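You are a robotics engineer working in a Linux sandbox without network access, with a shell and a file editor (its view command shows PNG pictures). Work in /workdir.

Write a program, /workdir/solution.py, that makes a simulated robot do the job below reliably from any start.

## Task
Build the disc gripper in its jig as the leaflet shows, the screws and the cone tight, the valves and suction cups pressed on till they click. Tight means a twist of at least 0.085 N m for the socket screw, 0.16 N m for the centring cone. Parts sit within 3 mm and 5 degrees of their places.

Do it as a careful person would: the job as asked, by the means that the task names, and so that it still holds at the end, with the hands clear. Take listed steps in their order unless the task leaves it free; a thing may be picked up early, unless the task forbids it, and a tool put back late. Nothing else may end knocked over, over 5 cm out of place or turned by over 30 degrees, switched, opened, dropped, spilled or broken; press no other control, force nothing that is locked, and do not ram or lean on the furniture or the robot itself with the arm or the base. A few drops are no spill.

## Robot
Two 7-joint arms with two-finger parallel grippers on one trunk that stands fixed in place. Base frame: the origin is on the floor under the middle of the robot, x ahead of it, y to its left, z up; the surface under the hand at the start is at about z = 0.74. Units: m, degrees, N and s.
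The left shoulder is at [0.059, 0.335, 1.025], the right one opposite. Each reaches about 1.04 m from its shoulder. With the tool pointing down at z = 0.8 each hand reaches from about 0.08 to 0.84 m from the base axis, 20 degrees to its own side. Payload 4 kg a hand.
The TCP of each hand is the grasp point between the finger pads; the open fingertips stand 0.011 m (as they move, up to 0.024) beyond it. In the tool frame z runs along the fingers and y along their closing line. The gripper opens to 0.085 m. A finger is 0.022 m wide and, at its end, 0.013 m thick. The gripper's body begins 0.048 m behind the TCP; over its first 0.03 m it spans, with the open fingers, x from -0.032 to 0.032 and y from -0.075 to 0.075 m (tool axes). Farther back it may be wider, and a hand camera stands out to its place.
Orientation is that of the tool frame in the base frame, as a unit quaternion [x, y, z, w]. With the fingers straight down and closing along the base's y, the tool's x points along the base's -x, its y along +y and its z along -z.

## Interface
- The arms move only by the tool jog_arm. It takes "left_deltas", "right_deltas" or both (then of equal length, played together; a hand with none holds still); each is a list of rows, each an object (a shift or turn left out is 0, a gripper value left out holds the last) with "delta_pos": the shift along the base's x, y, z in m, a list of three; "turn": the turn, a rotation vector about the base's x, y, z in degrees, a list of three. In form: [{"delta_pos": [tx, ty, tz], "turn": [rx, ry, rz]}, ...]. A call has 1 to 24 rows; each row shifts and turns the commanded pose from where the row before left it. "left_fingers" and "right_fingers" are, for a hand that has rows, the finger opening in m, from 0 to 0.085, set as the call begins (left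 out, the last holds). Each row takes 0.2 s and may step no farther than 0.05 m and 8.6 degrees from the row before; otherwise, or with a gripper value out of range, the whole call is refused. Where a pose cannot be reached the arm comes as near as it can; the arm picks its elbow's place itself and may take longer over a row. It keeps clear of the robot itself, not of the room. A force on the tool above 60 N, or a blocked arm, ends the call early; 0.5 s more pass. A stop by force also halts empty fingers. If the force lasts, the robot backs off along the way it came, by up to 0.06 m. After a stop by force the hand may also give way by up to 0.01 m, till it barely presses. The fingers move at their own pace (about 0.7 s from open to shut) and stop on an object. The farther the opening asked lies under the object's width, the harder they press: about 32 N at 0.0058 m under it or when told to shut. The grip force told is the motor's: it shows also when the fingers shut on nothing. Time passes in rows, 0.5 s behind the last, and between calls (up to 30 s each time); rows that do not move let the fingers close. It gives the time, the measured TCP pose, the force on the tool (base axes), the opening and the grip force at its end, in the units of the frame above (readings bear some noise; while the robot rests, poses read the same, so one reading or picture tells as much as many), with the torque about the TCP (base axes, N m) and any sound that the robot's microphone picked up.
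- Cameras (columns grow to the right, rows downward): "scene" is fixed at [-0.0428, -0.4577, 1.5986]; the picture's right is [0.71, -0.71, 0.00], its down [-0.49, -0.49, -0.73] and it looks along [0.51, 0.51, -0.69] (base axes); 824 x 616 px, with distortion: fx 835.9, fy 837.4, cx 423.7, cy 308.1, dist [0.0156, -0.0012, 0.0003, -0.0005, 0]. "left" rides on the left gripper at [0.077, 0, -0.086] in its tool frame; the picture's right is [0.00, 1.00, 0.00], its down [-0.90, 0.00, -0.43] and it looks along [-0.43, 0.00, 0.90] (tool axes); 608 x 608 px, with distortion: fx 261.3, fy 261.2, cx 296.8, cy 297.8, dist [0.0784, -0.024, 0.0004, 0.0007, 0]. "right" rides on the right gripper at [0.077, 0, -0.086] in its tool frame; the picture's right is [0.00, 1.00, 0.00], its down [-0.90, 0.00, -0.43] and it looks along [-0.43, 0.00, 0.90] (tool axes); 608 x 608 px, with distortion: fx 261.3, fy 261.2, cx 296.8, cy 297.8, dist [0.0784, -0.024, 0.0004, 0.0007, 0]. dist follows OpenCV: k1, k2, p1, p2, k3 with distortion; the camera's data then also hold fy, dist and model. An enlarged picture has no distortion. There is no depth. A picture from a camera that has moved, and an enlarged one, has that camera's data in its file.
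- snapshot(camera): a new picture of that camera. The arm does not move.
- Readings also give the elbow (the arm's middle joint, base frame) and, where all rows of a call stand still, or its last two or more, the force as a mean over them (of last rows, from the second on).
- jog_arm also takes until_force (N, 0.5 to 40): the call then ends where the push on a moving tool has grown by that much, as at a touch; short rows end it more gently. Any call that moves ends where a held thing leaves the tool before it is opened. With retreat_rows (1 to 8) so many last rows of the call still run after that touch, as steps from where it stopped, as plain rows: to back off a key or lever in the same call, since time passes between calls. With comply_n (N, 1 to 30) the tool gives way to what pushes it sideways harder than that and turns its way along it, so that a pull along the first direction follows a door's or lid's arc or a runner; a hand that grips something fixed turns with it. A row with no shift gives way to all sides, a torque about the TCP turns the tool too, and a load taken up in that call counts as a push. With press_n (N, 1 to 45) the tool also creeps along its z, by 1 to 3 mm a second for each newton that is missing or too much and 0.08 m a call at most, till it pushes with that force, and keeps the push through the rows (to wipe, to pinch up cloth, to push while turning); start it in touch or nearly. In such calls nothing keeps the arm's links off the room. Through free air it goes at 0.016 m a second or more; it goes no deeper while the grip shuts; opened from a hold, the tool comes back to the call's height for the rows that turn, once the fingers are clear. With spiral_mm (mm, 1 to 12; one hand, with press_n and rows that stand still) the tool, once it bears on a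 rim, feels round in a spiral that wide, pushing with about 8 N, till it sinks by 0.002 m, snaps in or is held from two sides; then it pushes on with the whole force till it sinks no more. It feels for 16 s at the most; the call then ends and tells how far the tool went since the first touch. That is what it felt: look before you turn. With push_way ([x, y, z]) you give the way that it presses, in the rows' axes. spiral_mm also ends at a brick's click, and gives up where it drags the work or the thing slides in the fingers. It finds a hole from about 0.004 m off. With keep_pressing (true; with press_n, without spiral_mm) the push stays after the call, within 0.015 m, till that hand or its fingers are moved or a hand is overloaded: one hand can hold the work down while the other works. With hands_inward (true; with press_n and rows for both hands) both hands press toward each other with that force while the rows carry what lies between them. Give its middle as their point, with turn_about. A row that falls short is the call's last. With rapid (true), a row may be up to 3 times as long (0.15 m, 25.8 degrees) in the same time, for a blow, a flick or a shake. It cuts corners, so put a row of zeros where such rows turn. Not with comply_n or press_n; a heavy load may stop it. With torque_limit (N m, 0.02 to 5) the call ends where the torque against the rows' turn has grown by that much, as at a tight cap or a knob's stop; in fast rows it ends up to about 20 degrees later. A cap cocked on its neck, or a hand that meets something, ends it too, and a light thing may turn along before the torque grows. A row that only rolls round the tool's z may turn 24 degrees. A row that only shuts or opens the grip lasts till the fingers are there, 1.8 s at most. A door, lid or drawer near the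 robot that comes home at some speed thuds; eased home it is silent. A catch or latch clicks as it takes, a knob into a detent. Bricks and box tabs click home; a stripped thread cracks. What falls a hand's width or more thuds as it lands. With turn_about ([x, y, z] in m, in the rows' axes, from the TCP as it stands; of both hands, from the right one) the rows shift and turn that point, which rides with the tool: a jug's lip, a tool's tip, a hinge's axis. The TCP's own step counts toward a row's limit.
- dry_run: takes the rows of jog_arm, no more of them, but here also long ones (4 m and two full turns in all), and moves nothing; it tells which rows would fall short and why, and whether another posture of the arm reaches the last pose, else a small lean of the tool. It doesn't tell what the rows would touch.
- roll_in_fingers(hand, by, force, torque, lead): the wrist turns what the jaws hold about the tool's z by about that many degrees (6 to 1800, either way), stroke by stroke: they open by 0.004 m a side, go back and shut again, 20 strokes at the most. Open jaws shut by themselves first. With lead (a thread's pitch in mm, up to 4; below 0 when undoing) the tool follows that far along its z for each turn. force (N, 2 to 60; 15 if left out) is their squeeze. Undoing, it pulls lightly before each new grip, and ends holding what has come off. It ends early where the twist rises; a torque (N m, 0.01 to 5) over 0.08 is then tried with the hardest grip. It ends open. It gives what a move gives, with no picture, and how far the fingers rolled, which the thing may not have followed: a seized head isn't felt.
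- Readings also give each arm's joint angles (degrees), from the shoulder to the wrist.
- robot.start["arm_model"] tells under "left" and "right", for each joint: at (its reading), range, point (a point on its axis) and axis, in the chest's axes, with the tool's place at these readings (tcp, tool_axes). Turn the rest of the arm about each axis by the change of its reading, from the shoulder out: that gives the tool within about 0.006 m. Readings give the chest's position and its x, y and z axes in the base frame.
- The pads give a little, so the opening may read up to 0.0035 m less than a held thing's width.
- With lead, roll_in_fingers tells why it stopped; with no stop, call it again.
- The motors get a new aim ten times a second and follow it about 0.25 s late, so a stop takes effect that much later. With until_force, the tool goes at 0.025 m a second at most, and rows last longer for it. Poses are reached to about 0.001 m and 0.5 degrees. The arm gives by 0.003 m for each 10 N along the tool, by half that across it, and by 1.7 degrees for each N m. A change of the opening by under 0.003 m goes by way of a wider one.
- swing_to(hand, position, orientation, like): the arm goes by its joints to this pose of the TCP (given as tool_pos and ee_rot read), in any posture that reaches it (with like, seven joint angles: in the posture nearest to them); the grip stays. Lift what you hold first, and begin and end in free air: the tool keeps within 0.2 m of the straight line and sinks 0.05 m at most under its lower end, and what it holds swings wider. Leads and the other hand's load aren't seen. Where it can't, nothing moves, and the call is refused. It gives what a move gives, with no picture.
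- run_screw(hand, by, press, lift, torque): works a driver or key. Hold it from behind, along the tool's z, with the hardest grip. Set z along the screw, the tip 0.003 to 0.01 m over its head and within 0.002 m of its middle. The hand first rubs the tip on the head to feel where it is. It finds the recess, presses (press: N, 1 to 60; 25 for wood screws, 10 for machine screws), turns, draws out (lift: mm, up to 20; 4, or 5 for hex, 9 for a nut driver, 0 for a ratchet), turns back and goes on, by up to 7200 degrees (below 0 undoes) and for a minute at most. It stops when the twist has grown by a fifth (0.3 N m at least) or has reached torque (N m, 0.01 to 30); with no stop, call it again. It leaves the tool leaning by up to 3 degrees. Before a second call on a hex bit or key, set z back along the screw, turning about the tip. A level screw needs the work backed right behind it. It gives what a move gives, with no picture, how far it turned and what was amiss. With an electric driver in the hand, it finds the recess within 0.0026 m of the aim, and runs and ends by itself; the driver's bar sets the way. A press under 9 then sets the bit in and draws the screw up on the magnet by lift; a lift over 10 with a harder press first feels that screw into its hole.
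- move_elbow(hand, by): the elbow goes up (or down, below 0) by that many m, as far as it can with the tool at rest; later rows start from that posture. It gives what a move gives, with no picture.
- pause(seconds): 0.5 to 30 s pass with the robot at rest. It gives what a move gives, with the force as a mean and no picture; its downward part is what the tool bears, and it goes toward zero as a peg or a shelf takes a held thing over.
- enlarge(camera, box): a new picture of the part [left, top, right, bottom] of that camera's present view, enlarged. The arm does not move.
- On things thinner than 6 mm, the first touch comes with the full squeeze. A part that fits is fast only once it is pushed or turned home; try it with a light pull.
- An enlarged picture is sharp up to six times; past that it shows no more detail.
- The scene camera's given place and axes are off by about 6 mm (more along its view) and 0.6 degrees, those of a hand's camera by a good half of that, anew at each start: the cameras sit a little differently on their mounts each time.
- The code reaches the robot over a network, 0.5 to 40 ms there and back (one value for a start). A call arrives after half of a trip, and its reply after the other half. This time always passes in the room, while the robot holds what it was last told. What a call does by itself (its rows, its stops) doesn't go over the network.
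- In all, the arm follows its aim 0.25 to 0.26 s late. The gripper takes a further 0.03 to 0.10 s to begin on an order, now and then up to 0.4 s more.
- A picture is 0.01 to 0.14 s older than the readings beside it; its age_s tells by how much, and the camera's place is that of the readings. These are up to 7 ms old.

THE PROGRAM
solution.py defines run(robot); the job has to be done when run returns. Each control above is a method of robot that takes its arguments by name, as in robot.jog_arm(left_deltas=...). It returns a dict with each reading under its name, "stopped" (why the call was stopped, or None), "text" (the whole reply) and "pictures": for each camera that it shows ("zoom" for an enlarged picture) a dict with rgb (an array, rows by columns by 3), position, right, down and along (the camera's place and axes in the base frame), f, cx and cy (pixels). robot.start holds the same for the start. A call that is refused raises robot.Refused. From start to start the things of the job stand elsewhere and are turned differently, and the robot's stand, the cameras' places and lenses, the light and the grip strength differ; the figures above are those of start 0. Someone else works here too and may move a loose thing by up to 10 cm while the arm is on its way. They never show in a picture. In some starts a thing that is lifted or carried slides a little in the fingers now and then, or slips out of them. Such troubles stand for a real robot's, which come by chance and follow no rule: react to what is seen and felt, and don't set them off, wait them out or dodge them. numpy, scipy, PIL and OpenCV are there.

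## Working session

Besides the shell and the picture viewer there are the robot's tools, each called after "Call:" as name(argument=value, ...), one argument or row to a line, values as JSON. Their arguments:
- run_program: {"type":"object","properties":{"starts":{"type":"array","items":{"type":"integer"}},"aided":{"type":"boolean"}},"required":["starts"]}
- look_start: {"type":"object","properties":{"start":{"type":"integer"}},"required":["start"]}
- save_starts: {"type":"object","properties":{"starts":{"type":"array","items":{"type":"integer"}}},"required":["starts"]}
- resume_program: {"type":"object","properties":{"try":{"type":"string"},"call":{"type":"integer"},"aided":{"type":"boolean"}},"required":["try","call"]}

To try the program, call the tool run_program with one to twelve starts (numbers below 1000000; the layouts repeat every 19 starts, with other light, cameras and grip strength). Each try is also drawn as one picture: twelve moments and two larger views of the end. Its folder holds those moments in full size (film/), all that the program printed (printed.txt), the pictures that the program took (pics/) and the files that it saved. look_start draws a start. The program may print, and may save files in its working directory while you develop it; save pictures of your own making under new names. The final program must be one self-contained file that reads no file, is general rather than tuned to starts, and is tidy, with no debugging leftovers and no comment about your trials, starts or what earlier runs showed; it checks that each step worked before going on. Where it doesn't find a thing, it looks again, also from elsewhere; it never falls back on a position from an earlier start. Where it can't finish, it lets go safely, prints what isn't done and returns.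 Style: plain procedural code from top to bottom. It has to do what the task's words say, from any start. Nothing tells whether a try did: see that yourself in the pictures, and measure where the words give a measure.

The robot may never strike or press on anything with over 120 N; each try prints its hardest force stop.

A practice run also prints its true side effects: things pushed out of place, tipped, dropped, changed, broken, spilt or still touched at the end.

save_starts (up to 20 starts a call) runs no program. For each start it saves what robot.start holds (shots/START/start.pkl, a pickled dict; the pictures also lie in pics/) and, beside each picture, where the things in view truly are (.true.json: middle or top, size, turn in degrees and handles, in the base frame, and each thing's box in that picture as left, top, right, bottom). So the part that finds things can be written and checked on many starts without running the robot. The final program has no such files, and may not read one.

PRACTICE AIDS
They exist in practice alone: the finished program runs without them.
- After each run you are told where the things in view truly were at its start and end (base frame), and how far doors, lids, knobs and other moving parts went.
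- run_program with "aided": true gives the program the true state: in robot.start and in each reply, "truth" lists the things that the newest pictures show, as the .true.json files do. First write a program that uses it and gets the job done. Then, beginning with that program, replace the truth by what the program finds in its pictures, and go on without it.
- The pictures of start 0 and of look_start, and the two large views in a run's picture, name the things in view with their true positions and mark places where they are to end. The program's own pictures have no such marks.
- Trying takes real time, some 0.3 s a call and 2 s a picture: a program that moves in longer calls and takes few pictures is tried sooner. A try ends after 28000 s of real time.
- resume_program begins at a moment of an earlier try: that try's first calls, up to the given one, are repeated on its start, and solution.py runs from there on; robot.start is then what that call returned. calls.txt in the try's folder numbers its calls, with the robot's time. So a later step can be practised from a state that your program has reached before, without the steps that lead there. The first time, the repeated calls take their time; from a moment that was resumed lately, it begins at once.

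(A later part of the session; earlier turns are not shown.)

```bash
cd /workdir; wc -l p_*.py; cat p_job.py
```

```text
   223 p_arm.py
    75 p_draw.py
   233 p_fit.py
    86 p_head.py
   755 p_job.py
    75 p_parts.py
   165 p_plan.py
   490 p_scan.py
  2102 total


# ---------------------------------------------------------------- choosing a grip

def open_width(width, margin=0.013):
    return min(width + margin, 0.083)


def strain(hand, *poses):
    """How far the arm is stretched or folded beyond what it does with ease."""
    return sum(max(0, stretch(hand, pose) - 0.67, 0.42 - stretch(hand, pose)) for pose in poses)


def grasps(kind, pose, lean):
    """Tool poses in which a hand may hold a part for setting it in, leaning about its closing line."""
    pinch = [0, 0, kind.hold - 0.014 + (0.0015 if lean else 0)]
    first, step = {"plate": (0, 90), "key": (90, 180)}.get(kind.name, (0, 15))
    return [pose @ tool_pose(pinch, yaw) @ pose_of(turn=rotation([0, lean, 0])) @ pose_of([0, 0, -0.014])
            for yaw in range(first, 360, step)]


def choices(job, part, poses, width, points):
    """The hands and grasps that reach the part, see it on the way there, and have room among the points.

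    left is the tilt in which the part can then be left.
    After a mishap their worth varies a little, so that the next attempt differs.
    """
    for grasp in poses:
        hover = backed_off(grasp)
        hands = [hand for hand in job.hands if within_reach(hand, grasp, hover)]
        if not hands or not in_sight(points, hover, middle_of(part)):
            continue
        room = clearance(points, grasp, open_width(width))
        if room > LEAST_ROOM and lean_of(grasp) < 175:
            way = [backed_off(grasp, HOVER / 2)] + [shifted(hover, UP * rise) for rise in (0, 0.03, 0.06)]
            room = min(room, *(clearance(points, pose, open_width(width)) for pose in way))
        for hand in hands if room > LEAST_ROOM else ():
            worth = (min(room, 0.003) + 0.2 * min(room, 0.012) - 0.03 * strain(hand, grasp)
                     + 0.0004 * min(job.mishaps, 10) * job.dice.random())
            yield SimpleNamespace(part=part, hand=hand, grasp=grasp, width=width, room=room, worth=worth, left=0)


def viewpoint(kind, release):
    """Where the hand stops on its way to the release, to see both its part and the seat."""
    height = max(kind.gap, 0.055) if kind.back else kind.gap
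    return shifted(release, UP * height - unit(release[:3, 0] * [1, 1, 0]) * kind.back)


def releases(hand, kind, grip, target, points, step):
    """The tool poses in which the hand can set its part on the target, with the room that each leaves; best first."""
    options = []
    points = apart_from(points, kind, target)
    for yaw in range(0, 360, step):
        pose = target @ upright([0, 0, 0], yaw) @ inverse(grip)
        if within_reach(hand, pose, viewpoint(kind, pose)):
            room = clearance(points, pose, open_width(kind.width, 0.008))
            options.append((min(room, 0.004) + 0.1 * min(room, 0.015) - 0.01 * strain(hand, pose)
                            - 3e-6 * abs(abs(wrist_roll(hand, pose)) - 100), room, pose))
    return [option[1:] for option in sorted(options, key=lambda option: -option[0])]


def best_release(hand, kind, grip, target, points):
    return (releases(hand, kind, grip, target, points, kind.repeat or 15) or [(-np.inf, None)])[0]


def plan(job, parts, targets, leans):
    """The choice that leaves the most room for taking a part and for setting it on a target, with the least lean."""
    options = []
    ends = obstacles(job, *parts)
    for lean in leans:
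        for part in (part for part in parts if is_standing(part) or part.kind.name == "plate"):
            kind, known = part.kind, {}
            for choice in choices(job, part, grasps(kind, part.pose, lean), kind.width, surroundings(job, part)):
                hand = choice.hand
                if kind.repeat or hand.side not in known:
                    known[hand.side] = [best_release(hand, kind, inverse(choice.grasp) @ part.pose, target, ends)
                                        for target in targets]
                room, release = max(known[hand.side], key=lambda option: option[0])
                if release is not None:
                    choice.room = min(choice.room, room)
                    choice.worth += (min(room, 0.003) + 0.1 * min(room, 0.012) - 0.03 * strain(hand, release)
                                     - 1e-4 * abs(lean)
                                     - 3e-6 * abs(tool_yaw(hand, release) - tool_yaw(hand, choice.grasp)))
                    options.append(choice)
        if any(option.room > 0.002 for option in options):
            break
    return max(options, key=lambda option: option.worth, default=None)


def ways_to_rest(kind, grip):
    """The poses, over the origin, in which a leaning hand can set down a part that it holds so; most upright first."""
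    leans = np.arange(-37, 54)
    turns = DOWN @ rotation(np.outer(leans, [0, 1, 0])) @ grip[:3, :3]
    tilts = np.degrees(np.arccos(np.clip(turns[:, 2, 2], -1, 1)))
    nearest = [(rest, np.argmin(np.abs(tilts - rest) + 0.1 * np.abs(leans))) for rest in kind.rests]
    ways = [turns[index] if rest else np.eye(3) for rest, index in nearest if abs(tilts[index] - rest) < 4.5]
    return [resting(kind, np.zeros(3), turn) for turn in ways + [DOWN @ grip[:3, :3]]]


def holds_of(part, band, held, turn):
    """Tool poses with this turn whose pads lie well on the band, and touch no floor here or when setting down.

    Gives for each the pose, the part's width, how deep the band lies in the pads, and the tilt that it can be left in.
    """
    kind = part.kind
    band = transform(part.pose, np.linspace(*band, 9))
    across = (transform(part.pose, held) - band[4]) @ turn[:, 1]
    width, tip = np.ptp(across), fingertip(np.ptp(across))
    offsets = np.array(list(product(range(-12, 13), [-(across.min() + across.max()) / 2 / MM], range(25)))) * MM
    x, _, z = np.moveaxis(offsets[:, None] + (band - band[4]) @ turn, -1, 0)
    depths = np.clip(np.minimum(0.011 - np.abs(x), tip - z), 0, 0.003).mean(1)
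    places = band[4] - offsets @ turn.T
    corners = places[:, None] + np.array([(-0.011, 0, tip), (0.011, 0, tip)]) @ turn.T
    rest = ways_to_rest(kind, pose_of(turn=turn.T) @ part.pose)[0]
    heights = np.minimum(corners[..., 2] - part.level, transform(rest @ inverse(part.pose), corners)[..., 2])
    depths[heights.min(1) < 0.0008] = -1
    best = {np.argmax(depths - 0.1 * np.abs(offsets[:, 0] - aside) - 0.02 * np.abs(offsets[:, 2] - tip + 0.01))
            for aside in (0, -0.007, 0.007)}
    return [(pose_of(places[index], turn), width, depths[index] - 0.1 * abs(offsets[index, 0]), lean_of(rest))
            for index in best if depths[index] > 0.001 and width < 0.075]


def ways_to_hold(part):
    """The ways to take a fallen part, the surest first.

    Each has the ends of a band on the part, the height from which on it lies between the pads, tool yaws and leans.
    """
    kind, slope = part.kind, abs(lean_of(part.pose) - 90)
    band = np.outer(kind.band, UP)
    if kind.name == "key":
        yaws = yaw_of(part.pose) + np.array([0, 180])
        wings = [[(0, side * y, KEY_LENGTH) for y in (0.018, 0.032)] for side in (-1, 1)]
        return [(band, 0.054, yaws, STEEP_LEANS)] + [(wing, 0.0975, yaws + 90, (0, 15, -15)) for wing in wings]
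    heading = 0 if slope > 80 else np.degrees(np.arctan2(part.pose[1, 2], part.pose[0, 2]))
    step = 15 if slope > 80 else 90 if slope < 10 and kind.radius < 0.015 else 180
    return [(band, 0, heading + np.arange(0, 360, step), STEEP_LEANS),
            (band, 0, heading + np.arange(0, 360, 15), range(-40, 60, 8)),
            ([band[1] - UP * 0.004, band[1]], 0, heading + np.arange(0, 360, 15), STEEP_LEANS)]


def hold_by_stud(job, plate):
    """The choice by which the plate can be taken by the stud in its middle, if there is one."""
    body = plate.kind.points[np.linalg.norm(plate.kind.points[:, :2], axis=1) > 0.005]
    points = np.vstack([surroundings(job, plate), transform(plate.pose, body)])
    poses = [plate.pose @ tool_pose(UP * 0.035, yaw) for yaw in range(0, 360, 15)]
    return max(choices(job, plate, poses, 0.0069, points), key=lambda option: option.worth, default=None)


def best_hold(job, part):
    """The choice by which a part in any pose can be taken away and left most nearly upright, if there is one."""
    kind, options = part.kind, []
    if kind.name == "plate":
        return hold_by_stud(job, part)
    for band, lowest, yaws, leans in ways_to_hold(part):
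        held = kind.points[:, 2] >= lowest
        points = np.vstack([surroundings(job, part), transform(part.pose, kind.points[~held])])
        for yaw, lean in product(yaws, leans):
            turn = rotation([0, 0, yaw]) @ DOWN @ rotation([0, lean, 0])
            for grasp, width, depth, left in holds_of(part, band, kind.points[held], turn):
                for choice in choices(job, part, [grasp], width, points):
                    homeless = (kind.name == "key" and left < 2
                                and way_home(job, choice.hand, part, inverse(grasp) @ part.pose) is None)
                    choice.left = 90 if homeless else left
                    choice.worth += depth - 1e-4 * choice.left - 2e-5 * abs(lean)
                    options.append(choice)
        if options:
            return max(options, key=lambda option: option.worth)


def key_home(job):
    return named(job, "rack")[0].pose @ KEY_HOME


def way_home(job, hand, key, grip):
    """The tool pose, if there is one, in which a hand with this grip on the key stands it in its tube."""
    options = releases(hand, key.kind, grip, key_home(job), obstacles(job, key), 15)
    return options[0][1] if options and options[0][0] > 0.003 else None


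def finished_work(job):
    """Points on the plate, the cone and the cups as they will stand over the jig."""
    plate = named(job, "jig")[0].pose @ upright(UP * 0.063)
    placed = [("plate", (0, 0, 0)), ("cone", (0, 0, 8))] + [("cup", (*at, 30)) for at in POSTS]
    return np.vstack([transform(plate, KINDS[name].points + np.multiply(at, MM)) for name, at in placed])


def room_on_bench(job, part):
    """How far each cell of the bench lies from its edge and from the other things."""
    free = job.ground.copy()
    free[cells_of(np.vstack([obstacles(job, part), finished_work(job)]))] = False
    return ndimage.distance_transform_edt(free) * CELL


def free_spots(job, part):
    """Places on the bench that are well clear of other things; first those in easy reach and far from its edge."""
    room = room_on_bench(job, part)
    far = np.max([np.linalg.norm(BENCH[..., :2] - hand.shoulder[:2], axis=-1) for hand in job.hands], 0)
    worth = np.minimum(room, part.kind.radius + 0.07) - 0.3 * np.maximum(far - 0.62, 0) - 0.01 * far
    worth -= 0.15 * np.maximum(0.45 - BENCH[..., 0], 0)
    worth[room < part.kind.radius + 0.025] = -np.inf
    spots = []
    while len(spots) < 30 and worth.max() > -np.inf:
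        spots.append(upright(BENCH[np.unravel_index(worth.argmax(), worth.shape)]))
        worth[np.linalg.norm(BENCH - spots[-1][:3, 3], axis=-1) < 0.07] = -np.inf
    return spots


# ---------------------------------------------------------------- picking up and setting in

def reach_down(job, hand, part, grasp):
    """Brings the open fingers round the part. Close over a floor, they feel for it to get their height right."""
    gap = pad_height(grasp, hand.opening) - part.level
    move(job, hand, backed_off(grasp), rest=0)
    if move(job, hand, shifted(grasp, UP * max(0.004 - gap, 0)), until_force=6, rest=0):
        raise lost(job, part, "is in the way of the fingers")
    if gap < 0.013 and (is_standing(part) or part.kind.name != "plate"):
        touched = move(job, hand, shifted(grasp, -UP * (gap + 0.004)), step=0.001, until_force=3)
        felt = shifted(hand.pose, UP * gap)
        move(job, hand, felt if touched and felt[2, 3] - grasp[2, 3] < 0.0045 else grasp, rest=0)


def pick(job, choice):
    """Lifts the chosen part. A doubtful one is only looked at, as the choice may then be another."""
    hand, part, grasp = choice.hand, choice.part, choice.grasp
    travel(job, hand, backed_off(grasp), open_width(choice.width))
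    if part.doubtful:
        look_over(job, hand, part)
        part.doubtful = False
        return
    grip = inverse(grasp) @ part.pose
    if not measure(job, hand, part):
        raise lost(job, part, "is not where it was")
    reach_down(job, hand, part, levelled(part.pose) @ inverse(grip))
    if abs(set_fingers(job, hand, 0) - choice.width) > 0.004:
        set_fingers(job, hand, open_width(choice.width))
        raise lost(job, part, "is not between the fingers")
    hand.part, hand.grip, hand.width, part.racked = part, grip, choice.width, False
    lifted = shifted(hand.pose, UP * 0.004)
    move(job, hand, lifted, backed_off(lifted, HOVER - 0.004), step=0.012)


def line_up(job, hand, support, seats):
    """Brings the held part over one of the seats (poses in the support's frame), by what the camera shows of both.

    Gives that seat and the tool pose in which the part sits in it.
    """
    kind, points = hand.part.kind, obstacles(job)
    if kind.name == "key":
        see_handle(job, hand)
    options = [(*best_release(hand, kind, hand.grip, support.pose @ seat, points), seat) for seat in seats]
    _, release, seat = max(options, key=lambda option: option[0])
    if release is None:
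        raise Trouble(f"the {kind.name} cannot reach its place in this grip")
    seated = inverse(support.pose) @ release @ hand.grip
    travel(job, hand, viewpoint(kind, release))
    if not (see_key(job, hand) if kind.name == "key" else measure_grip(job, hand)):
        raise Trouble(f"the {kind.name} has shifted in the fingers")
    if not measure(job, hand, support):
        raise Trouble(f"the {support.kind.name} is not seen")
    release = support.pose @ seated @ inverse(hand.grip)
    move(job, hand, at_height(release, hand.pose[2, 3]), shifted(release, UP * kind.gap), step=0.015)
    if support.kind.name == "plate" and measure(job, hand, support, strict=True):
        release = support.pose @ seated @ inverse(hand.grip)
        move(job, hand, shifted(release, UP * kind.gap), rest=0)
    return seat, release


def peck(job, hand, release, spacing):
    """Lowers the held part at spots round the aim till it finds the opening. Gives the tool pose there, or None."""
    kind = hand.part.kind
    for offset in np.vstack([(0, 0), *(spokes(spacing * ring, 0, 6 * ring) for ring in (1, 2, 3))]):
        aim = shifted(release, np.r_[offset, 0])
        move(job, hand, shifted(aim, UP * min(kind.gap, 0.042)), step=0.005)
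        move(job, hand, aim, step=0.002, until_force=3)
        if hand.pose[2, 3] - aim[2, 3] < kind.entry:
            return aim
        move(job, hand, shifted(aim, UP * min(kind.gap, 0.042)), step=0.005, rest=0)


def lower(job, hand, release):
    """Lowers the held part into its seat, feeling round for the opening if it bears on the rim.
< truncated lines 291-427 >
...s, leans=LEANS):
    """Gives a hand that holds a part of this kind in a grip that suits one of the targets.

    A part that no hand can take straight there is first put down where both reach it.
    """
    for _ in range(10):
        for hand in job.hands:
            if hand.part:
                return hand
        parts = [thing for thing in named(job, name) if not thing.mounted]
        choice = plan(job, parts, targets, leans)
        if choice:
            pick(job, choice)
        else:
            shift_part(job, parts[0])
            tidy_up(job)
    raise GiveUp(f"no hand can bring the {name} to its place")


# ---------------------------------------------------------------- the key

def tip_of(hand):
    return transform(hand.pose, hand.grip[:3, 3])


def hold_tip_at(hand, tip):
    """Notes where the key's tip is in the tool frame. The key swivels about the middle of its handle."""
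    axis = unit(np.array([0, 0, tip[2] - KEY_LENGTH]) - tip)
    hand.grip = pose_of(tip, rotation(np.degrees(np.cross(hand.grip[:3, 2], axis))) @ hand.grip[:3, :3])


def see_tip(hand, view, reach):
    """Corrects the place of the key's tip in the hand, across the fingers. Tells whether it was seen."""
    first = search(view, KEY_TIP, [hand.pose @ pose_of(hand.grip[:3, 3])], reach)
    seen, share = refine_from_round(view, KEY_TIP, first, 0.0013, [0.001, 0.001, 1e-5, 0.3, 0.3, 0.3])
    if share >= 0.6:
        hold_tip_at(hand, transform(inverse(hand.pose), seen[:3, 3]))
    return share >= 0.6


def see_key(job, hand):
    return see_handle(job, hand) | see_tip(hand, view_of(job, hand, tip_of(hand), 0.02), 0.008)


def key_at(hand, tip, yaw):
    """The tool pose that has the key upright with its tip at the point; at full stretch it leans inward."""
    turn = rotation([0, 0, yaw]) @ DOWN @ rotation(np.degrees(np.cross(hand.grip[:3, 2], -UP)))
    inward = unit(np.cross(UP, hand.shoulder - tip))
    for lean in np.arange(0, 8, 0.25):
        pose = pose_of(tip, rotation(inward * lean) @ turn) @ pose_of(-hand.grip[:3, 3])
        if stretch(hand, shifted(pose, UP * 0.01)) < ARM_LENGTH:
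            break
    return pose


def yaw_for(hand, point, roll):
    """The tool's yaw that has the wrist at this roll over the point."""
    return roll + bearing(hand, point) + 160 * hand.sign


def gauge_key(job, hand, plate, screw):
    """Sets the key's tip lightly on a bare place of the plate beside the screw, to learn where it is in the hand.

    Tells whether the key sits well enough to work with.
    """
    see_handle(job, hand)
    if hand.grip[2, 3] > 0.115 or abs(hand.grip[0, 3]) > 0.012:
        return False
    outward = unit(transform(inverse(plate.pose), screw.pose[:3, 3]) * [1, 1, 0])
    place = rotation([0, 0, 45]) @ outward * 0.029 + UP * 0.008
    yaw = yaw_for(hand, plate.pose[:3, 3], 120)
    travel(job, hand, key_at(hand, transform(plate.pose, place) + UP * 0.035, yaw))
    if not measure(job, hand, plate):
        raise Trouble("the plate is not seen")
    if not see_tip(hand, view_of(job, hand, tip_of(hand), 0.025), 0.015):
        return False
    move(job, hand, key_at(hand, transform(plate.pose, place) + UP * 0.02, yaw), step=0.006, rest=0)
    if not move(job, hand, key_at(hand, transform(plate.pose, place) - UP * 0.012, yaw), step=0.002, until_force=4):
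        raise Trouble("the key's tip touches nothing")
    measure(job, hand, plate)
    sight = tip_of(hand) - transform(hand.pose, hand.mount[:3, 3])
    tip = tip_of(hand) + sight * (transform(plate.pose, place)[2] - tip_of(hand)[2]) / sight[2]
    hold_tip_at(hand, transform(inverse(hand.pose), tip))
    move(job, hand, key_at(hand, tip + UP * 0.02, yaw), step=0.01, rest=0)
    return True


def head_of(screw):
    return transform(screw.pose, [0, 0, 0.0219])


def recess_yaw(view, head):
    """The direction of a corner of the recess, from how far its dark reaches out on the side facing the camera."""
    sight = head - view["pose"][:3, 3]
    angles = np.arctan2(sight[1], sight[0]) + np.radians(np.arange(-90, 90, 2))
    rays = np.stack([np.cos(angles), np.sin(angles), 0 * angles], 1)
    dark = -log_brightness(view, head + MM * (rays[:, None] * np.linspace(2.4, 3.1, 8)[:, None] - 0.5 * UP)).mean(1)
    dark -= ndimage.uniform_filter1d(dark, 30)
    return np.degrees(np.angle((dark * np.hanning(len(dark)) * np.exp(6j * angles)).sum())) / 6


def see_head(view, screw):
    """Corrects the screw's place and turn from a picture of its head."""
    pose = search(view, SCREW_HEAD, [screw.pose], 0.004)
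    pose, _ = refine_from_round(view, SCREW_HEAD, pose, 0.0007, [0.001, 0.001, 1e-5, 0.01, 0.01, 0.01])
    pose = upright(pose[:3, 3], recess_yaw(view, transform(pose, [0, 0, 0.0219])))
    pose, share = refine_from_round(view, SCREW_HEAD + HEXAGON, pose, 0.0003, [0.001, 0.001, 1e-5, 0.01, 0.01, 1])
    if share < 0.4:
        raise Trouble("the screw's head is not seen")
    screw.pose = upright(pose[:3, 3], recess_yaw(view, transform(pose, [0, 0, 0.0219])))


def aim_key(job, hand, screw):
    """Looks at key and recess. Gives the tool's yaw in which they are alike, with the wrist wound back."""
    first = yaw_for(hand, head_of(screw), 130)
    for _ in range(3):
        yaw = first + wrap(yaw_of(screw.pose) + 30 - first, 60)
        move(job, hand, key_at(hand, head_of(screw) + UP * 0.004, yaw) @ pose_of([-0.008, 0, 0]), step=0.01, rest=2)
        touches = job.reply[hand.side + "_force"][2] > 3
        view, before = view_of(job, hand, head_of(screw), 0.02), tip_of(hand)
        if touches or not see_tip(hand, view, 0.006) or np.linalg.norm(tip_of(hand) - before) > 0.0015:
            raise Trouble("the key has shifted in the fingers")
        see_head(view, screw)
        twist = wrap(yaw_of(screw.pose) + 30 - yaw, 60)
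        if abs(twist) < 12:
            break
    return yaw + twist


def engage(job, hand, screw):
    """Puts the key's tip into the screw's recess. How hard it then bears tells whether it went in."""
    for _ in range(5):
        yaw = aim_key(job, hand, screw)
        move(job, hand, key_at(hand, head_of(screw) + UP * 0.003, yaw), step=0.004)
        move(job, hand, shifted(hand.pose, -UP * (0.003 + RECESS + 2 * GIVE)), step=0.0015, rest=4)
        push = job.reply[hand.side + "_force"][2]
        if push < 6:
            screw.pose = shifted(screw.pose, UP * (push - 2) * GIVE / 2)
            return
        rise = max(0, (push - 2) * GIVE - RECESS)
        screw.pose = shifted(screw.pose, UP * rise)
        move(job, hand, shifted(hand.pose, UP * (0.009 + rise)), step=0.003, rest=0)
    raise Trouble("the key finds no recess")


def turn_key(job, hand, angle, **options):
    """Turns the key about its shaft and follows the thread. Tells whether the twist has stopped it."""
    tip, axis = tip_of(hand), (hand.pose @ hand.grip)[:3, 2]
    poses = [pose_of(tip + axis * LEAD * turn / 360, rotation(axis * turn)) @ pose_of(-tip) @ hand.pose
             for turn in np.linspace(0, angle, int(abs(angle) / 7.5) + 2)[1:]]
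    return move(job, hand, *poses, **options)


def pull_up(job, hand):
    """Turns the key on by small steps. Tells whether the screw has come tight."""
    for _ in range(14):
        if wrist_roll(hand, hand.pose) > -165:
            turn_key(job, hand, -2.5, rest=3)
            if job.reply[hand.side + "_wrist_torque"][2] >= SCREW_TORQUE:
                return True
    return False


def draw_out(job, hand, play):
    """Turns the key back by its play and lifts it. If the work's weight hangs on it, it is rocked and lifted again."""
    for angle in (play, 2, -4, 5, -6, 3):
        turn_key(job, hand, angle, rest=0)
        move(job, hand, shifted(hand.pose, UP * 0.01), step=0.003, rest=3)
        if job.reply[hand.side + "_force"][2] > -2.7:
            return
        move(job, hand, shifted(hand.pose, -UP * 0.01), step=0.002, rest=0)
    let_go(job, hand, hand.pose @ hand.grip)
    raise GiveUp("the key sticks in a screw")


# ---------------------------------------------------------------- the steps of the leaflet

def set_in(job, name, support, seats, fasten=None, leans=LEANS):
    """Sets one part of this kind into one of the seats, which is then taken off the list."""
    job.seats = [Thing(KINDS[name], support.pose @ seat, support.pose[2, 3] + max(seat[2, 3], 0.008)) for seat in seats]
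    hand = fetch(job, name, [thing.pose for thing in job.seats], leans)
    seat, release = line_up(job, hand, support, seats)
    job.clicked = False
    lower(job, hand, release)
    if fasten:
        fasten(job, hand)
    part = let_go(job, hand, release @ hand.grip)
    part.mounted, part.level = bool(fasten), job.seats[0].level
    if fasten is not press_home:
        check_seated(job, hand, part, support)
    part.mounted, job.seats = True, []
    seats[:] = [other for other in seats if other is not seat]


def press_home(job, hand):
    """Presses the held part down till it clicks. Where it binds, the hand yields sideways, stirs and presses harder."""
    lowest = hand.pose[2, 3] - 0.016
    for force, stir in ((12, 0), (18, 0.0012), (25, 0.0012), (32, 0.0012)):
        if not job.clicked and hand.pose[2, 3] > lowest:
            eased = shifted(hand.pose, np.multiply(job.reply[hand.side + "_force"], [1, 1, 0]) * GIVE / 2)
            ring = [shifted(eased, np.r_[offset, 0]) for offset in spokes(stir, 0, 6)]
            move(job, hand, *ring, eased, rest=6, press_n=force, push_way=[0, 0, -1])
    if not job.clicked:
        raise Trouble(f"the {hand.part.kind.name} does not click home")


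def spin_tight(job, hand):
    """Screws the held cone down with the fingers."""
    for _ in range(6):
        reply = command(job, hand, "roll_in_fingers", hand=hand.side, by=1800, force=15, torque=CONE_TORQUE, lead=1.0)
        if "torque" in (reply["stopped"] or ""):
            return
    let_go(job, hand, hand.pose @ hand.grip)
    raise GiveUp("the cone does not come tight")


def tighten(job, plate, screw):
    """Drives the screw down with the key, stroke by stroke, till it is tight."""
    hand = fetch(job, "key", [key_home(job)], (0,))
    if not gauge_key(job, hand, plate, screw):
        put_down(job, hand)
        raise Trouble("the key needs a fresh grip")
    for _ in range(14):
        engage(job, hand, screw)
        start = wrist_roll(hand, hand.pose)
        tight = turn_key(job, hand, -150 - start, torque_limit=0.1) and pull_up(job, hand)
        turned = wrist_roll(hand, hand.pose) - start
        screw.turns -= turned / 360
        screw.pose = screw.pose @ upright(UP * LEAD * turned / 360, turned)
        screw.pose = at_height(screw.pose, max(screw.pose[2, 3], plate.pose[2, 3] - 0.0085))
        draw_out(job, hand, 7 if tight else 4)
        if tight:
            if screw.turns < 3:
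                raise Trouble("a screw sticks before its head is down")
            return
    raise Trouble("the screw does not come tight")


def return_key(job):
    """Has the key end in its tube, with its handle turned as it was found."""
    empty_hands(job)
    if abs(wrap(yaw_of(named(job, "key")[0].pose) - yaw_of(key_home(job)), 180)) > 15:
        put_down(job, fetch(job, "key", [key_home(job)], (0,)))


def lift_clear(job):
    for hand in job.hands:
        if hand.pose[2, 3] < 0.95:
            move(job, hand, backed_off(hand.pose, 0.02), drawn_in(hand, backed_off(hand.pose), np.inf), step=0.012)


def recover(job):
    """Gets the hands clear and, unless the work with the key just goes on, has every loose part found and standing."""
    lift_clear(job)
    key_ready = any(hand.part in named(job, "key") and hand.width == hand.part.kind.width for hand in job.hands)
    if missing(job) or not key_ready:
        empty_hands(job)
        look_again(job)
        tidy_up(job)


def insist(job, step, *arguments):
    """Runs a step. After a mishap it recovers and runs the step again."""
    for job.mishaps in range(20):
        try:
            if job.mishaps:
                recover(job)
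            return step(job, *arguments)
        except Trouble as trouble:
            print(f"Trying again, as {trouble}.")
    raise GiveUp("a step keeps failing")


def fill(job, name, support, places, height, fasten=None, leans=LEANS):
    seats = [upright(np.r_[place, height] * MM) for place in places]
    while seats:
        insist(job, set_in, name, named(job, support)[0], seats, fasten, leans)


def get_ready(job):
    for hand in job.hands:
        move(job, hand, parked(hand), fingers=0.03)
        calibrate(job, hand)
    survey(job)


def mount_block(job):
    insist(job, set_in, "block", named(job, "jig")[0], [upright(UP * 0.025, 90)])


def mount_screws(job):
    block, plate = named(job, "block")[0], named(job, "plate")[0]
    threads = transform(inverse(plate.pose) @ block.pose, [(-0.019, 0, 0), (0.019, 0, 0)])[:, :2] / MM
    holes = [min(spokes(19), key=lambda at: np.linalg.norm(at - thread)) for thread in threads]
    fill(job, "screw", "plate", holes, -1.7)
    for screw in named(job, "screw"):
        insist(job, tighten, plate, screw)
    insist(job, return_key)


def stand_down(job):
    """Puts down whatever a hand still holds, and parks both hands."""
    for hand in job.hands:
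        for _ in range(3):
            try:
                lift_clear(job)
                if hand.part:
                    put_down(job, hand)
                travel(job, hand, parked(hand))
                break
            except Trouble as trouble:
                print(f"While clearing the hands, {trouble}.")


STEPS = [
    ("find the parts", lambda job: insist(job, get_ready)),
    ("make room round the jig", lambda job: insist(job, tidy_up)),
    ("set the block into the jig", mount_block),
    ("set the plate on the block", lambda job: fill(job, "plate", "block", [(0, 0)], 38)),
    ("screw the plate down and put the key back", mount_screws),
    ("screw the cone on", lambda job: fill(job, "cone", "plate", [(0, 0)], 8, spin_tight, (0,))),
    ("press the valves on", lambda job: fill(job, "valve", "plate", NIPPLES, 8, press_home)),
    ("set the springs on the posts", lambda job: fill(job, "spring", "plate", POSTS, 8)),
    ("press the cups on", lambda job: fill(job, "cup", "plate", POSTS, 30, press_home))]


def run(robot):
    job = SimpleNamespace(robot=robot, reply=robot.start, things=[], seats=[], duds=[], wall=np.zeros((0, 3)),
                          clicked=False, mishaps=0, dice=np.random.default_rng(0),
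                          ground=np.zeros(BENCH.shape[:2], bool), last_seen=np.array([0.55, 0, TABLE]),
                          hands=[new_hand(robot.start, side) for side in ("left", "right")])
    for done, (_, step) in enumerate(STEPS):
        try:
            step(job)
        except GiveUp as reason:
            print(f"Stopped, as {reason}. Still to do: " + "; ".join(what for what, _ in STEPS[done:]) + ".")
            break
    stand_down(job)
```

```bash
cd /workdir; sed -n 286,430p p_job.py
```

```text
    if kind.name not in ("spring", "screw"):
        move(job, hand, shifted(release, -UP * 0.004), step=0.002, until_force=4 if kind.radius < 0.02 else 8)
    elif peck(job, hand, release, 0.26 * kind.radius) is None:
        raise Trouble(f"the {kind.name} finds no opening")
    if hand.pose[2, 3] - release[2, 3] > kind.home:
        move(job, hand, rest=3, press_n=8, spiral_mm=4, push_way=[0, 0, -1])
    miss = hand.pose[:3, 3] - release[:3, 3]
    if miss[2] > kind.entry or np.linalg.norm(miss[:2]) > 0.008:
        raise Trouble(f"the {kind.name} does not go in")


def let_go(job, hand, pose):
    """Leaves the held part in the pose and draws the hand back."""
    part, hand.part = hand.part, None
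    part.pose = pose
    set_fingers(job, hand, max(hand.opening, open_width(hand.width, 0.008)))
    move(job, hand, backed_off(hand.pose), step=0.015)
    return part


def check_seated(job, hand, part, support):
    """Makes sure that a part that was let go stands where it was put, if need be by a look from elsewhere."""
    place, slack, sightings = part.pose, {"key": 0.009, "screw": 0.003}.get(part.kind.name, 0.004), []
    for attempt in range(3):
        if attempt:
            yaw = tool_yaw(hand, hand.pose) - np.sign(wrist_roll(hand, hand.pose)) * 50
            travel(job, hand, drawn_in(hand, tool_pose(hand.pose[:3, 3] + UP * 0.015, yaw), np.inf))
            seat = inverse(support.pose) @ place
            measure(job, hand, support)
            part.pose = place = support.pose @ seat
        if measure(job, hand, part):
            if (np.abs(difference(part.pose, place)[:3]) < [slack, slack, 0.003]).all():
                return
            sightings.append(part.pose)
        part.pose = place
    if part.mounted:
        raise GiveUp(f"the {part.kind.name} is fast but not in its place")
    if sightings and not part.racked:
        part.pose = sightings[0]
        raise Trouble(f"the {part.kind.name} stands askew")
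    raise lost(job, part, "does not stand where it was put")


def put_key_back(job, hand):
    """Stands the held key in its tube. Tells whether the hand's grip allows that."""
    rack = named(job, "rack")[0]
    if hand.width == hand.part.kind.width:
        _, release = line_up(job, hand, rack, [KEY_HOME])
        lower(job, hand, release)
    else:
        release = way_home(job, hand, hand.part, hand.grip)
        if release is not None:
            travel(job, hand, shifted(release, UP * hand.part.kind.gap))
            release = peck(job, hand, release, 0.0028)
        if release is None:
            return False
    key = let_go(job, hand, levelled(release @ hand.grip, 10))
    key.racked, key.level = True, TABLE + RACK_TOP
    check_seated(job, hand, key, rack)
    return True


def release_on_bench(job, hand):
    """A tool pose that leaves the held part on a free spot: upright, or else so that the next grip can right it."""
    kind, fallback = hand.part.kind, None
    spots, points, free = free_spots(job, hand.part), obstacles(job), room_on_bench(job, hand.part) > 0.02
    for rest in ways_to_rest(kind, hand.grip):
        stands = lean_of(rest) < 2
        options = [] if stands and kind.name == "key" else (
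            release for spot in spots
            for room, release in releases(hand, kind, hand.grip @ inverse(rest), spot, points, 15)[::3]
            if room > 0.003 and free[cells_of(transform(release @ hand.grip, kind.points))].all())
        for _, release in zip(range(16), options):
            sequel = None if stands else best_hold(job, Thing(kind, release @ hand.grip))
            if stands or sequel and sequel.left < lean_of(rest) - 30:
                return release
            fallback = release if fallback is None else fallback
    if fallback is None:
        raise Trouble(f"there is no place to put the {kind.name} down")
    return fallback


def put_down(job, hand):
    """Leaves the key in its tube, or the held thing on a free spot, where it is then to be looked for."""
    if hand.part.kind.name == "key" and put_key_back(job, hand):
        return
    release = release_on_bench(job, hand)
    travel(job, hand, shifted(release, UP * 0.025))
    move(job, hand, shifted(release, -UP * 0.006), step=0.002, until_force=4)
    forget(job, let_go(job, hand, release @ hand.grip))


def shift_part(job, part):
    """Makes one move toward having the part stand on a free spot. If it is hemmed in, a neighbour goes first."""
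    for thing in [part] + neighbours(job, part, 0.05):
        choice = plan(job, [thing], free_spots(job, thing)[:3], LEANS)
        if choice is None or choice.room < 0.002:
            choice = max(filter(None, (choice, best_hold(job, thing))), key=lambda option: option.room, default=None)
        if choice:
            pick(job, choice)
            empty_hands(job)
            return look_again(job)
    raise lost(job, part, "lies where no hand can get at it")


def empty_hands(job):
    for hand in job.hands:
        if hand.part:
            put_down(job, hand)


def stands_badly(job, part):
    """Whether the part has fallen over, lies on the work, or stands where the finished work would shut it in."""
    if part.level > TABLE or not is_standing(part):
        return True
    kind, work = part.kind, finished_work(job)
    if kind.name in ("block", "plate") or np.linalg.norm(work - part.pose[:3, 3], axis=1).min() > 0.12:
        return False
    poses = [grasp for lean in LEANS for grasp in grasps(kind, part.pose, lean)]
    points = np.vstack([surroundings(job, part), work])
    return not any(choice.room > 0.002 for choice in choices(job, part, poses, kind.width, points))


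def tidy_up(job):
    for _ in range(20):
        part = next((thing for thing in job.things if is_loose(thing) and stands_badly(job, thing)), None)
        if part is None:
            return
        shift_part(job, part)
    raise GiveUp("a part cannot be stood up")


def fetch(job, name, targets, leans=LEANS):
    """Gives a hand that holds a part of this kind in a grip that suits one of the targets.

    A part that no hand can take straight there is first put down where both reach it.
    """
    for _ in range(10):
        for hand in job.hands:
            if hand.part:
                return hand
        parts = [thing for thing in named(job, name) if not thing.mounted]
        choice = plan(job, parts, targets, leans)
        if choice:
            pick(job, choice)
```

```bash
cd /workdir; cat p_head.py p_parts.py; cat d_log.py; cat sv.py; ls runs/041_start112/pics | head -120 | tr '\n' ' '
```

```text
"""Builds the disc gripper in its jig with two arms and their hand cameras.

Lengths are in metres and angles in degrees, except in the part drawings, which are in millimetres.
A pose is a 4 x 4 matrix in the base frame.
"""
from dataclasses import dataclass
from itertools import product
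from types import SimpleNamespace

import cv2
import numpy as np
from scipy import ndimage
from scipy.optimize import least_squares
from scipy.spatial import cKDTree
from scipy.spatial.transform import Rotation

MM = 0.001
UP = np.array([0.0, 0.0, 1.0])


# ---------------------------------------------------------------- poses

def pose_of(position=(0, 0, 0), turn=None):
    pose = np.eye(4)
    pose[:3, 3] = position
    if turn is not None:
        pose[:3, :3] = turn
    return pose


def rotation(vector):
    return Rotation.from_rotvec(np.asarray(vector, float), degrees=True).as_matrix()


def rotation_vector(turn):
    return Rotation.from_matrix(turn).as_rotvec(degrees=True)


def upright(position, yaw=0.0):
    return pose_of(position, rotation([0, 0, yaw]))


def shifted(pose, shift):
    return pose_of(pose[:3, 3] + shift, pose[:3, :3])


def at_height(pose, z):
    return shifted(pose, UP * (z - pose[2, 3]))


def nudged(pose, change):
    """The pose shifted by change[:3] and turned about its own origin by change[3:]."""
    return pose_of(pose[:3, 3] + change[:3], rotation(change[3:]) @ pose[:3, :3])


def difference(pose, origin):
    return np.r_[pose[:3, 3] - origin[:3, 3], rotation_vector(pose[:3, :3] @ origin[:3, :3].T)]


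def transform(pose, points):
    return np.asarray(points, float) @ pose[:3, :3].T + pose[:3, 3]


def inverse(pose):
    return pose_of(-pose[:3, :3].T @ pose[:3, 3], pose[:3, :3].T)


def unit(vectors):
    return vectors / (np.linalg.norm(vectors, axis=-1, keepdims=True) + 1e-12)


def wrap(angle, period=360.0):
    return (angle + period / 2) % period - period / 2


def yaw_of(pose):
    return np.degrees(np.arctan2(-pose[0, 1], pose[1, 1]))


def lean_of(pose):
    return np.degrees(np.arccos(np.clip(pose[2, 2], -1, 1)))


def levelled(pose, limit=2.0):
    return upright(pose[:3, 3], yaw_of(pose)) if lean_of(pose) < limit else pose



JIG = [pocket(oblong(25.1, 37.1), 41), prism(oblong(56.2, 68.3), 26, 41, "top"),
       prism(oblong(78.3, 98.2), 0, 26, "top"), prism(oblong(23.3, 145.9), 0, 7.2, "top"),
       hole(4.4, 10.1, (0, 62)), hole(4.4, 10.1, (0, -62))]
RACK = [lathe([(11.9, 33), (11.9, 60.3)], rings=[1]), hole(4.7, 60.3), prism(oblong(40, 159, (0, 44.5)), 0, 33, "top"),
        prism(oblong(23.2, 202, (0, 44.5)), 0, 6, "top"), hole(4.6, 9, (0, -46.8)), hole(4.6, 9, (0, 135.8)),
        hole(3.25, 33, (0, 64.5)), hole(3.25, 33, (0, 104.5))]
HANDLE = rounded_box((16, 69.4, 20.4), (0, 0, 107), 5.5)
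KEY = [HANDLE, prism(oblong(15, 68), 98, 116, ""), lathe([(2.6, 0.6), (2.6, 97)], rings=[0])]
TIP_CORNERS = np.c_[spokes(2.85, -90, 6)[:4], np.full(4, -0.15)]
KEY_TIP = [strokes(*zip(TIP_CORNERS, TIP_CORNERS[1:]), pieces=16), strokes(*zip(TIP_CORNERS, TIP_CORNERS - [0, 0, 6]))]
BLOCK = ([lathe([(28.05, 17.8), (28.05, 38)]), prism(oblong(36, 24), 1.5, 17.8, "bottom sides"),
          prism(oblong(33, 21), 0, 1.5, "bottom")]
         + [peg(3, 38, 50.4, at, 1.07) for at in spokes(19.05, 90, 2)]
         + [hole(2.93, 38, at) for at in spokes(19.05, 0, 2)])
PLATE_OUTLINE = [rotation([0, 0, 45 + 90 * quarter])[:2, :2] @ corner for quarter in range(4)
                 for corner in [(24.05, -24.05), (32, -11.05), (74, -11.05), (81.8, -7.8), (85, 0), (81.8, 7.8),
                                (74, 11.05), (32, 11.05)]]
NIPPLES, POSTS = spokes(45, 45), spokes(74, 45)
PLATE = ([prism(PLATE_OUTLINE, 0, 8, "top"), peg(3.45, 8, 21.8, (0, 0), 0.5)] + [hole(3.27, 8, at) for at in spokes(19)]
         + [peg(2.93, 8, 17.5, at, 0.7) for at in NIPPLES] + [peg(3.95, 8, 38.4, at) for at in POSTS])
SCREW = [lathe([(2.5, 0), (3.05, 0.7), (3.05, 15.86), (4.88, 15.86), (4.88, 21.5), (4.63, 21.9)], rings=[0, 3, 5]),
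         hole(3.28, 21.9)]
SCREW_HEAD = [lathe([(4.88, 15.86), (4.88, 21.5), (4.63, 21.9)], rings=[1, 2]), hole(3.28, 21.9)]
HEXAGON = [strokes(*zip(*(np.c_[spokes(2.95, first, 6), np.full(6, 21.4)] for first in (0, 60))), pieces=4)]
CONE = [lathe([(11, 0), (11, 17.8), (18.78, 17.8), (18.78, 30), (18.16, 31.1), (5.47, 48.55)], rings=[2, 4, 5]),
        hole(10.2, 0), hole(5.1, 0)]
VALVE = [lathe([(7, 1), (7, 10.85), (7.53, 11.15), (7.53, 23.2), (6.76, 24.4)], rings=[0, 2, 4])]
SPRING = [lathe([(6.6, 1.5), (6.6, 21.35)]), hole(5.12, 21.65)]
CUP = [lathe([(8, 0), (8, 9.5), (12.53, 12.5), (8.3, 16.3), (13, 21.95), (12.7, 22.4), (5.2, 16.25)], rings=[0, 2, 4]),
       hole(4.2, 16.55), hole(4.1, 0)]


def kind_of(name, drawing, tint, count, repeat=0, match=0.6, rests=(0,), slants=(), **lengths):
    """What the program knows of one kind of thing.

    repeat: the turn after which it looks the same (0 if round).
    match: the share of its edges that a picture must show for it to count as seen.
    rests: the tilts of its axis in which it can be left on the bench. slants: others in which it may be found.
    bare: how much of its foot lacks the tint.
    width: across the grip. band: the stretch of its axis with that width. hold: the TCP's height over its foot.
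    gap: how high over its seat it is lined up. back: how far the hand steps back there to see past it.
    entry: if it bears higher than this over its seat, it has missed the opening.
    home: if it bears lower than this, it has surely found the opening.
    """
    lengths = {"back": 0, "bare": 0, "home": lengths.get("entry", 0), **lengths}
    lengths = {name: np.multiply(length, MM) for name, length in lengths.items()}
    points = np.unique(np.vstack([np.zeros(3), *slices_of(drawing, 12)]).round(2), axis=0) * MM
    return SimpleNamespace(name=name, drawing=drawing, points=points, tint=tint, count=count, repeat=repeat,
                           match=match, rests=rests, slants=slants, **lengths)


KINDS = {kind.name: kind for kind in [
    kind_of("jig", JIG, "grey", 1, 180, 0.5, radius=75, height=40),
    kind_of("rack", RACK, "grey", 1, 360, 0.5, radius=60, height=60),
    kind_of("key", KEY, "orange", 1, 360, 0.3, (0, 87, 180), (55, 72, 103, 120, 150), radius=36, height=117, bare=97,
            width=16, band=(99, 115), hold=101, gap=55, entry=20),
    kind_of("block", BLOCK, "blue", 1, 180, 0.5, (0, 90), (42, 58, 156, 180), radius=28, height=50,
            width=56, band=(18, 38), hold=41, gap=24, back=35, entry=8),
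    kind_of("plate", PLATE, "grey", 1, 90, 0.5, (0,), (10, 20, 30), radius=85, height=38,
            width=68, hold=18.5, gap=20, back=40, entry=6),
    kind_of("screw", SCREW, "black", 2, 0, 0.35, (0, 83, 180), radius=5, height=22,
            width=10, band=(16, 22), hold=35.5, gap=18, back=50, entry=4.5, home=-10),
    kind_of("cone", CONE, "grey", 1, 0, 0.5, (0, 90), (126,), radius=19, height=48,
            width=37, band=(18, 30), hold=36, gap=22, back=50, entry=9),
    kind_of("valve", VALVE, "red", 4, 0, 0.5, (0, 90, 180), radius=7.5, height=24, bare=11,
            width=14.8, band=(11, 24), hold=29, gap=17, back=55, entry=6, home=3),
    kind_of("spring", SPRING, "grey", 4, 0, 0.33, (0, 90), radius=7, height=22,
            width=13.7, band=(3, 21), hold=28, gap=41, back=50, entry=12),
    kind_of("cup", CUP, "orange", 4, 0, 0.5, (0, 90, 180), radius=13, height=22,
            width=25, band=(12, 22), hold=29, gap=18, back=50, entry=6, home=2.5)]}
RACK_TOP = 0.032
KEY_HOME = upright([0, 0, 0.025])
IN_RACK = [("key", KEY_HOME), ("screw", upright([0, 0.0645, 0.024])), ("screw", upright([0, 0.1045, 0.024]))]


import pickle, time, traceback
np.set_printoptions(precision=2, suppress=True, linewidth=200)
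LOG=[]; TR=open('trace.txt','w'); NC=[0]; LAST={}; FITS=[]
def note(*a): print(*a,file=TR,flush=True)
STATE=None
def keep(tag,view,**k):
    ok,j=cv2.imencode('.jpg',view['rgb'],[1,95])
    LOG.append(dict(tag=tag,jpg=j,view={a:view[a] for a in('f','centre','pose')},**k)); return len(LOG)-1
def mm6(d): return np.round(np.array(d)*[1e3,1e3,1e3,1,1,1],1)
def wrapped(f):
    inner=globals()[f.__name__[1:]]; globals()[f.__name__[1:]]=lambda *a,**k:f(inner,*a,**k)
@wrapped
def _command(inner,job,hand,control,moves=True,/,**a):
    try: return inner(job,hand,control,moves,**a)
    finally:
        r=job.reply; h=hand.side; NC[0]+=1
        ex=[l for l in r['text'].split('\n') if not l.startswith(('left_','right_','chest','t:','left joints','right joints'))]
        ex=[l.replace('the force on the tool changed by as much as was asked; the commanded pose now lies on the row\'s line, as far along as the tool got','TOUCH') for l in ex]
        op={k:(round(v,4) if isinstance(v,float) else v) for k,v in a.items() if 'deltas' not in k and k not in('hand','push_way','press','lift','by','lead')}
        note(f"#{NC[0]} {r['t']} {h[0]} {control[:4]}",op or '',np.round((tip_of(hand) if hand.part and hand.part.kind.name=='key' else hand.pose[:3,3])*1000,1),f"y{tool_yaw(hand,hand.pose):.0f}",'e',np.round((np.array(r[h+'_tool_pos'])-hand.pose[:3,3])*1e3,1),'F',r[h+'_force'],'T',r[h+'_wrist_torque'],'J',np.round(r[h+'_joint angles']).astype(int).tolist(),'E',r[h+'_elbow'][2],'o',r[h+'_opening'],r[h+'_grasp_force'],ex or '')
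@wrapped
def _enlarged(inner,*a): NC[0]+=1; LAST['view']=inner(*a); LAST['first']=LAST.get('first') or LAST['view']; return LAST['view']
@wrapped
def _see_handle(inner,job,hand):
    r=inner(job,hand); note('  handle',keep('handle',LAST['view'],pose=hand.grip,kind='key'),hand.grip[:3,3]*1e3,'' if r else 'UNSEEN'); return r
@wrapped
def _refine(inner,view,drawing,pose,*a,**k):
    r=inner(view,drawing,pose,*a,**k); FITS.append(r); del FITS[:-20]; LAST.update(view=view,pose=r[0],share=r[1],others=a[1] if len(a)>1 else ()); return r
@wrapped
def _measure(inner,job,hand,thing,*a,**k):
    p=thing.pose; FITS.clear(); r=inner(job,hand,thing,*a,**k); n=thing.kind.name
    LAST['pose'],LAST['share']=max(FITS,key=lambda f:f[1])
    note('  measure',n,keep('m '+n,LAST['view'],pose=LAST['pose'],kind=n,guess=p,hand=hand.pose,opening=hand.opening,things=[(t.kind.name,t.pose) for t in job.things if t is not thing]),mm6(difference(LAST['pose'],p)),(thing.pose[:3,3]*1e3).round(1),round(LAST['share'],2),'' if r else 'UNSEEN'); return r
@wrapped
def _measure_grip(inner,job,hand,*a,**k):
    p=hand.grip; FITS.clear(); r=inner(job,hand,*a,**k); n=hand.part.kind.name
    LAST['pose'],LAST['share']=max(FITS,key=lambda f:f[1])
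    note('  grip',n,keep('g '+n,LAST['view'],pose=LAST['pose'],kind=n,guess=p,opening=hand.opening),mm6(difference(hand.grip,p)),(LAST['pose'][:3,3]*1e3).round(1),round(LAST['share'],2),'' if r else 'UNSEEN'); return r
@wrapped
def _see_tip(inner,hand,view,reach):
    FITS.clear()
    try: return inner(hand,view,reach)
    finally:
        p,s=max(FITS,key=lambda f:f[1]); note('  tip',keep('tip',view,pose=p,kind='key'),hand.grip[:3,3]*1e3,round(s,2))
@wrapped
def _aim_key(inner,job,hand,screw):
    p=screw.pose
    try: return inner(job,hand,screw)
    finally: note('  head',keep('head',LAST['view'],pose=screw.pose,kind='key'),mm6(difference(screw.pose,p)),(head_of(screw)*1e3).round(1),round(max(f[1] for f in FITS[-9:]),2))
@wrapped
def _take_stock(inner,job,hand,closely):
    b=list(job.things); t0=time.process_time(); LAST['first']=None; r=inner(job,hand,closely); f=lambda ts:[(t.kind.name,*(t.pose[:3,3]*1e3).round().astype(int).tolist(),round(lean_of(t.pose))) for t in ts]
    note('  scan',keep('scan',LAST['first'],things=[(t.kind.name,t.pose,t.mounted) for t in b],hand=hand.pose,opening=hand.opening),round(time.process_time()-t0,1),'+',f([t for t in job.things if t not in b]),'-',f([t for t in b if t not in job.things]),'cut',len(r)); return r
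@wrapped
def _fit_anyhow(inner,job,view,thing,levels):
    t0=time.process_time(); r=inner(job,view,thing,levels); p=r[0].pose; n=thing.kind.name
    note('  anyhow',n,keep('a '+n,view,pose=p,kind=n,guess=thing.pose,levels=levels,hands=[(h.pose,h.opening) for h in job.hands],things=[(t.kind.name,t.pose,t.mounted) for t in job.things if t is not thing]),(middle_of(r[0])*1e3).round(1),'tilt',round(lean_of(p)),'head',round(np.degrees(np.arctan2(p[1,2],p[0,2]))),'lv',round(r[0].level,3),'area',round(r[1]),round(time.process_time()-t0,1)); return r
@wrapped
def _best_hold(inner,job,part):
    t0=time.process_time(); r=inner(job,part); note('=h',part.kind.name,round(lean_of(part.pose)),r and (r.hand.side,round(float(r.room)*1e3,1),round(float(np.degrees(np.arcsin(r.grasp[2,0])))),'left',round(r.left),'w',round(r.width*1e3,1)),round(time.process_time()-t0,1)); return r
@wrapped
def _far_wall(inner,g):
    r=inner(g); LOG.append(dict(tag='ground',ground=np.packbits(g),wall=r)); return r
@wrapped
def _plan(inner,job,parts,*a):
    t0=time.process_time(); r=inner(job,parts,*a); note('==',parts[0].kind.name,r and (r.hand.side,round(float(r.room)*1e3,1),round(float(r.room)*1e3,1),round(180-lean_of(r.grasp))),round(time.process_time()-t0,1)); return r
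@wrapped
def _line_up(inner,*a):
    r=inner(*a); LAST['rel']=r[1]; return r
def depth(hand): note('  depth',mm6(difference(hand.pose,LAST['rel'])))
@wrapped
def _lower(inner,job,hand,rel):
    try: inner(job,hand,rel)
    finally: depth(hand)
@wrapped
def _press_home(inner,job,hand):
    try: inner(job,hand)
    finally: depth(hand)
Trouble.__init__=lambda s,m:(Exception.__init__(s,m),note('!! TROUBLE',m))[0]
@wrapped
def _calibrate(inner,job,h): r=inner(job,h); note('  calib',r,round(LAST['share'],2),mm6(difference(h.mount,CAMERA_MOUNT))); return r
_run=run
def run(robot):
    try: _run(robot)
    finally: pickle.dump(LOG,open('log.pkl','wb'))

CK={}
def checkpoint(job,name):
    ix=lambda t:None if t is None else job.things.index(t)
    CK[name]=pickle.dumps(dict(NC=NC[0],wall=job.wall,ground=job.ground,things=[(t.kind.name,t.pose,t.level,t.mounted,t.racked,t.doubtful) for t in job.things],hands=[{**vars(h),'part':ix(h.part)} for h in job.hands])); note('CHECKPOINT',name,NC[0]); pickle.dump(CK,open('ck.pkl','wb'))
def restore(job):
    import base64,zlib
    d=pickle.loads(zlib.decompress(base64.b64decode(STATE))); NC[0]=d['NC']; job.wall,job.ground=d['wall'],d['ground']; job.things=[Thing(KINDS[a[0]],*a[1:]) for a in d['things']]
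    job.hands=[SimpleNamespace(**{**h,'part':None if h['part'] is None else job.things[h['part']]}) for h in d['hands']]
@wrapped
def _tighten(inner,job,*a):
    if 'key' not in CK: checkpoint(job,'key')
    return inner(job,*a)
@wrapped
def _fill(inner,job,name,*a):
    checkpoint(job,name); return inner(job,name,*a)
# sv.py RUN:i RUN:j ... : show logged views with overlay
exec(open('lib.py').read())
ims=[]; C={}
for a in sys.argv[1:]:
    if ':' in a: r,a=a.split(':'); L=C.setdefault(r,None) or logs(r); C[r]=L
    e=L[int(a)]; v=vw(e); o=[]
    if 'hand' in e and 'pose' in e: o=[(KINDS[n].drawing,p) for n,p in e['things'] if np.linalg.norm(p[:2,3]-e['pose'][:2,3])<.13]+[(hand_shapes(e['opening']),e['hand'])]
    im=overlay(v,[(KEY_TIP if e['tag']=='tip' else SCREW_HEAD if e['tag']=='head' else KINDS[e['kind']].drawing,e['pose'])] if 'pose' in e else [],others=o); cv2.putText(im,f"{r[4:]}:{a} {e['tag']}",(3,20),0,.7,(255,255,0),2); ims.append(im)
c=min(len(ims),3 if len(ims)<7 else 4); show(ims,c,w=450 if c==3 else 340 if c==4 else 600)
000_left.json 000_left.png 000_right.json 000_right.png 000_scene.json 000_scene.png 003_zoom.json 003_zoom.png 007_zoom.json 007_zoom.png 010_zoom.json 010_zoom.png 012_zoom.json 012_zoom.png 015_zoom.json 015_zoom.png 017_zoom.json 017_zoom.png 020_zoom.json 020_zoom.png 023_zoom.json 023_zoom.png 027_zoom.json 027_zoom.png 030_zoom.json 030_zoom.png 032_zoom.json 032_zoom.png 035_zoom.json 035_zoom.png 039_zoom.json 039_zoom.png 042_zoom.json 042_zoom.png 059_zoom.json 059_zoom.png 060_zoom.json 060_zoom.png 063_zoom.json 063_zoom.png 076_zoom.json 076_zoom.png 077_zoom.json 077_zoom.png 081_zoom.json 081_zoom.png 088_zoom.json 088_zoom.png 089_zoom.json 089_zoom.png 096_zoom.json 096_zoom.png 1002_zoom.json 1002_zoom.png 1003_zoom.json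 1003_zoom.png 1011_zoom.json 1011_zoom.png 1012_zoom.json 1012_zoom.png 1015_zoom.json 1015_zoom.png 101_zoom.json 101_zoom.png 1023_zoom.json 1023_zoom.png 1024_zoom.json 1024_zoom.png 1032_zoom.json 1032_zoom.png 1033_zoom.json 1033_zoom.png 1036_zoom.json 1036_zoom.png 1044_zoom.json 1044_zoom.png 1045_zoom.json 1045_zoom.png 1054_zoom.json 1054_zoom.png 1055_zoom.json 1055_zoom.png 1059_zoom.json 1059_zoom.png 1067_zoom.json 1067_zoom.png 1068_zoom.json 1068_zoom.png 110_zoom.json 110_zoom.png 111_zoom.json 111_zoom.png 118_zoom.json 118_zoom.png 120_zoom.json 120_zoom.png 122_zoom.json 122_zoom.png 125_zoom.json 125_zoom.png 128_zoom.json 128_zoom.png 132_zoom.json 132_zoom.png 135_zoom.json 135_zoom.png 136_zoom.json 136_zoom.png 140_zoom.json 140_zoom.png 154_zoom.json 154_zoom.png 155_zoom.json 155_zoom.png 158_zoom.json 158_zoom.png 168_zoom.json 168_zoom.png 169_zoom.json 169_zoom.png 
```

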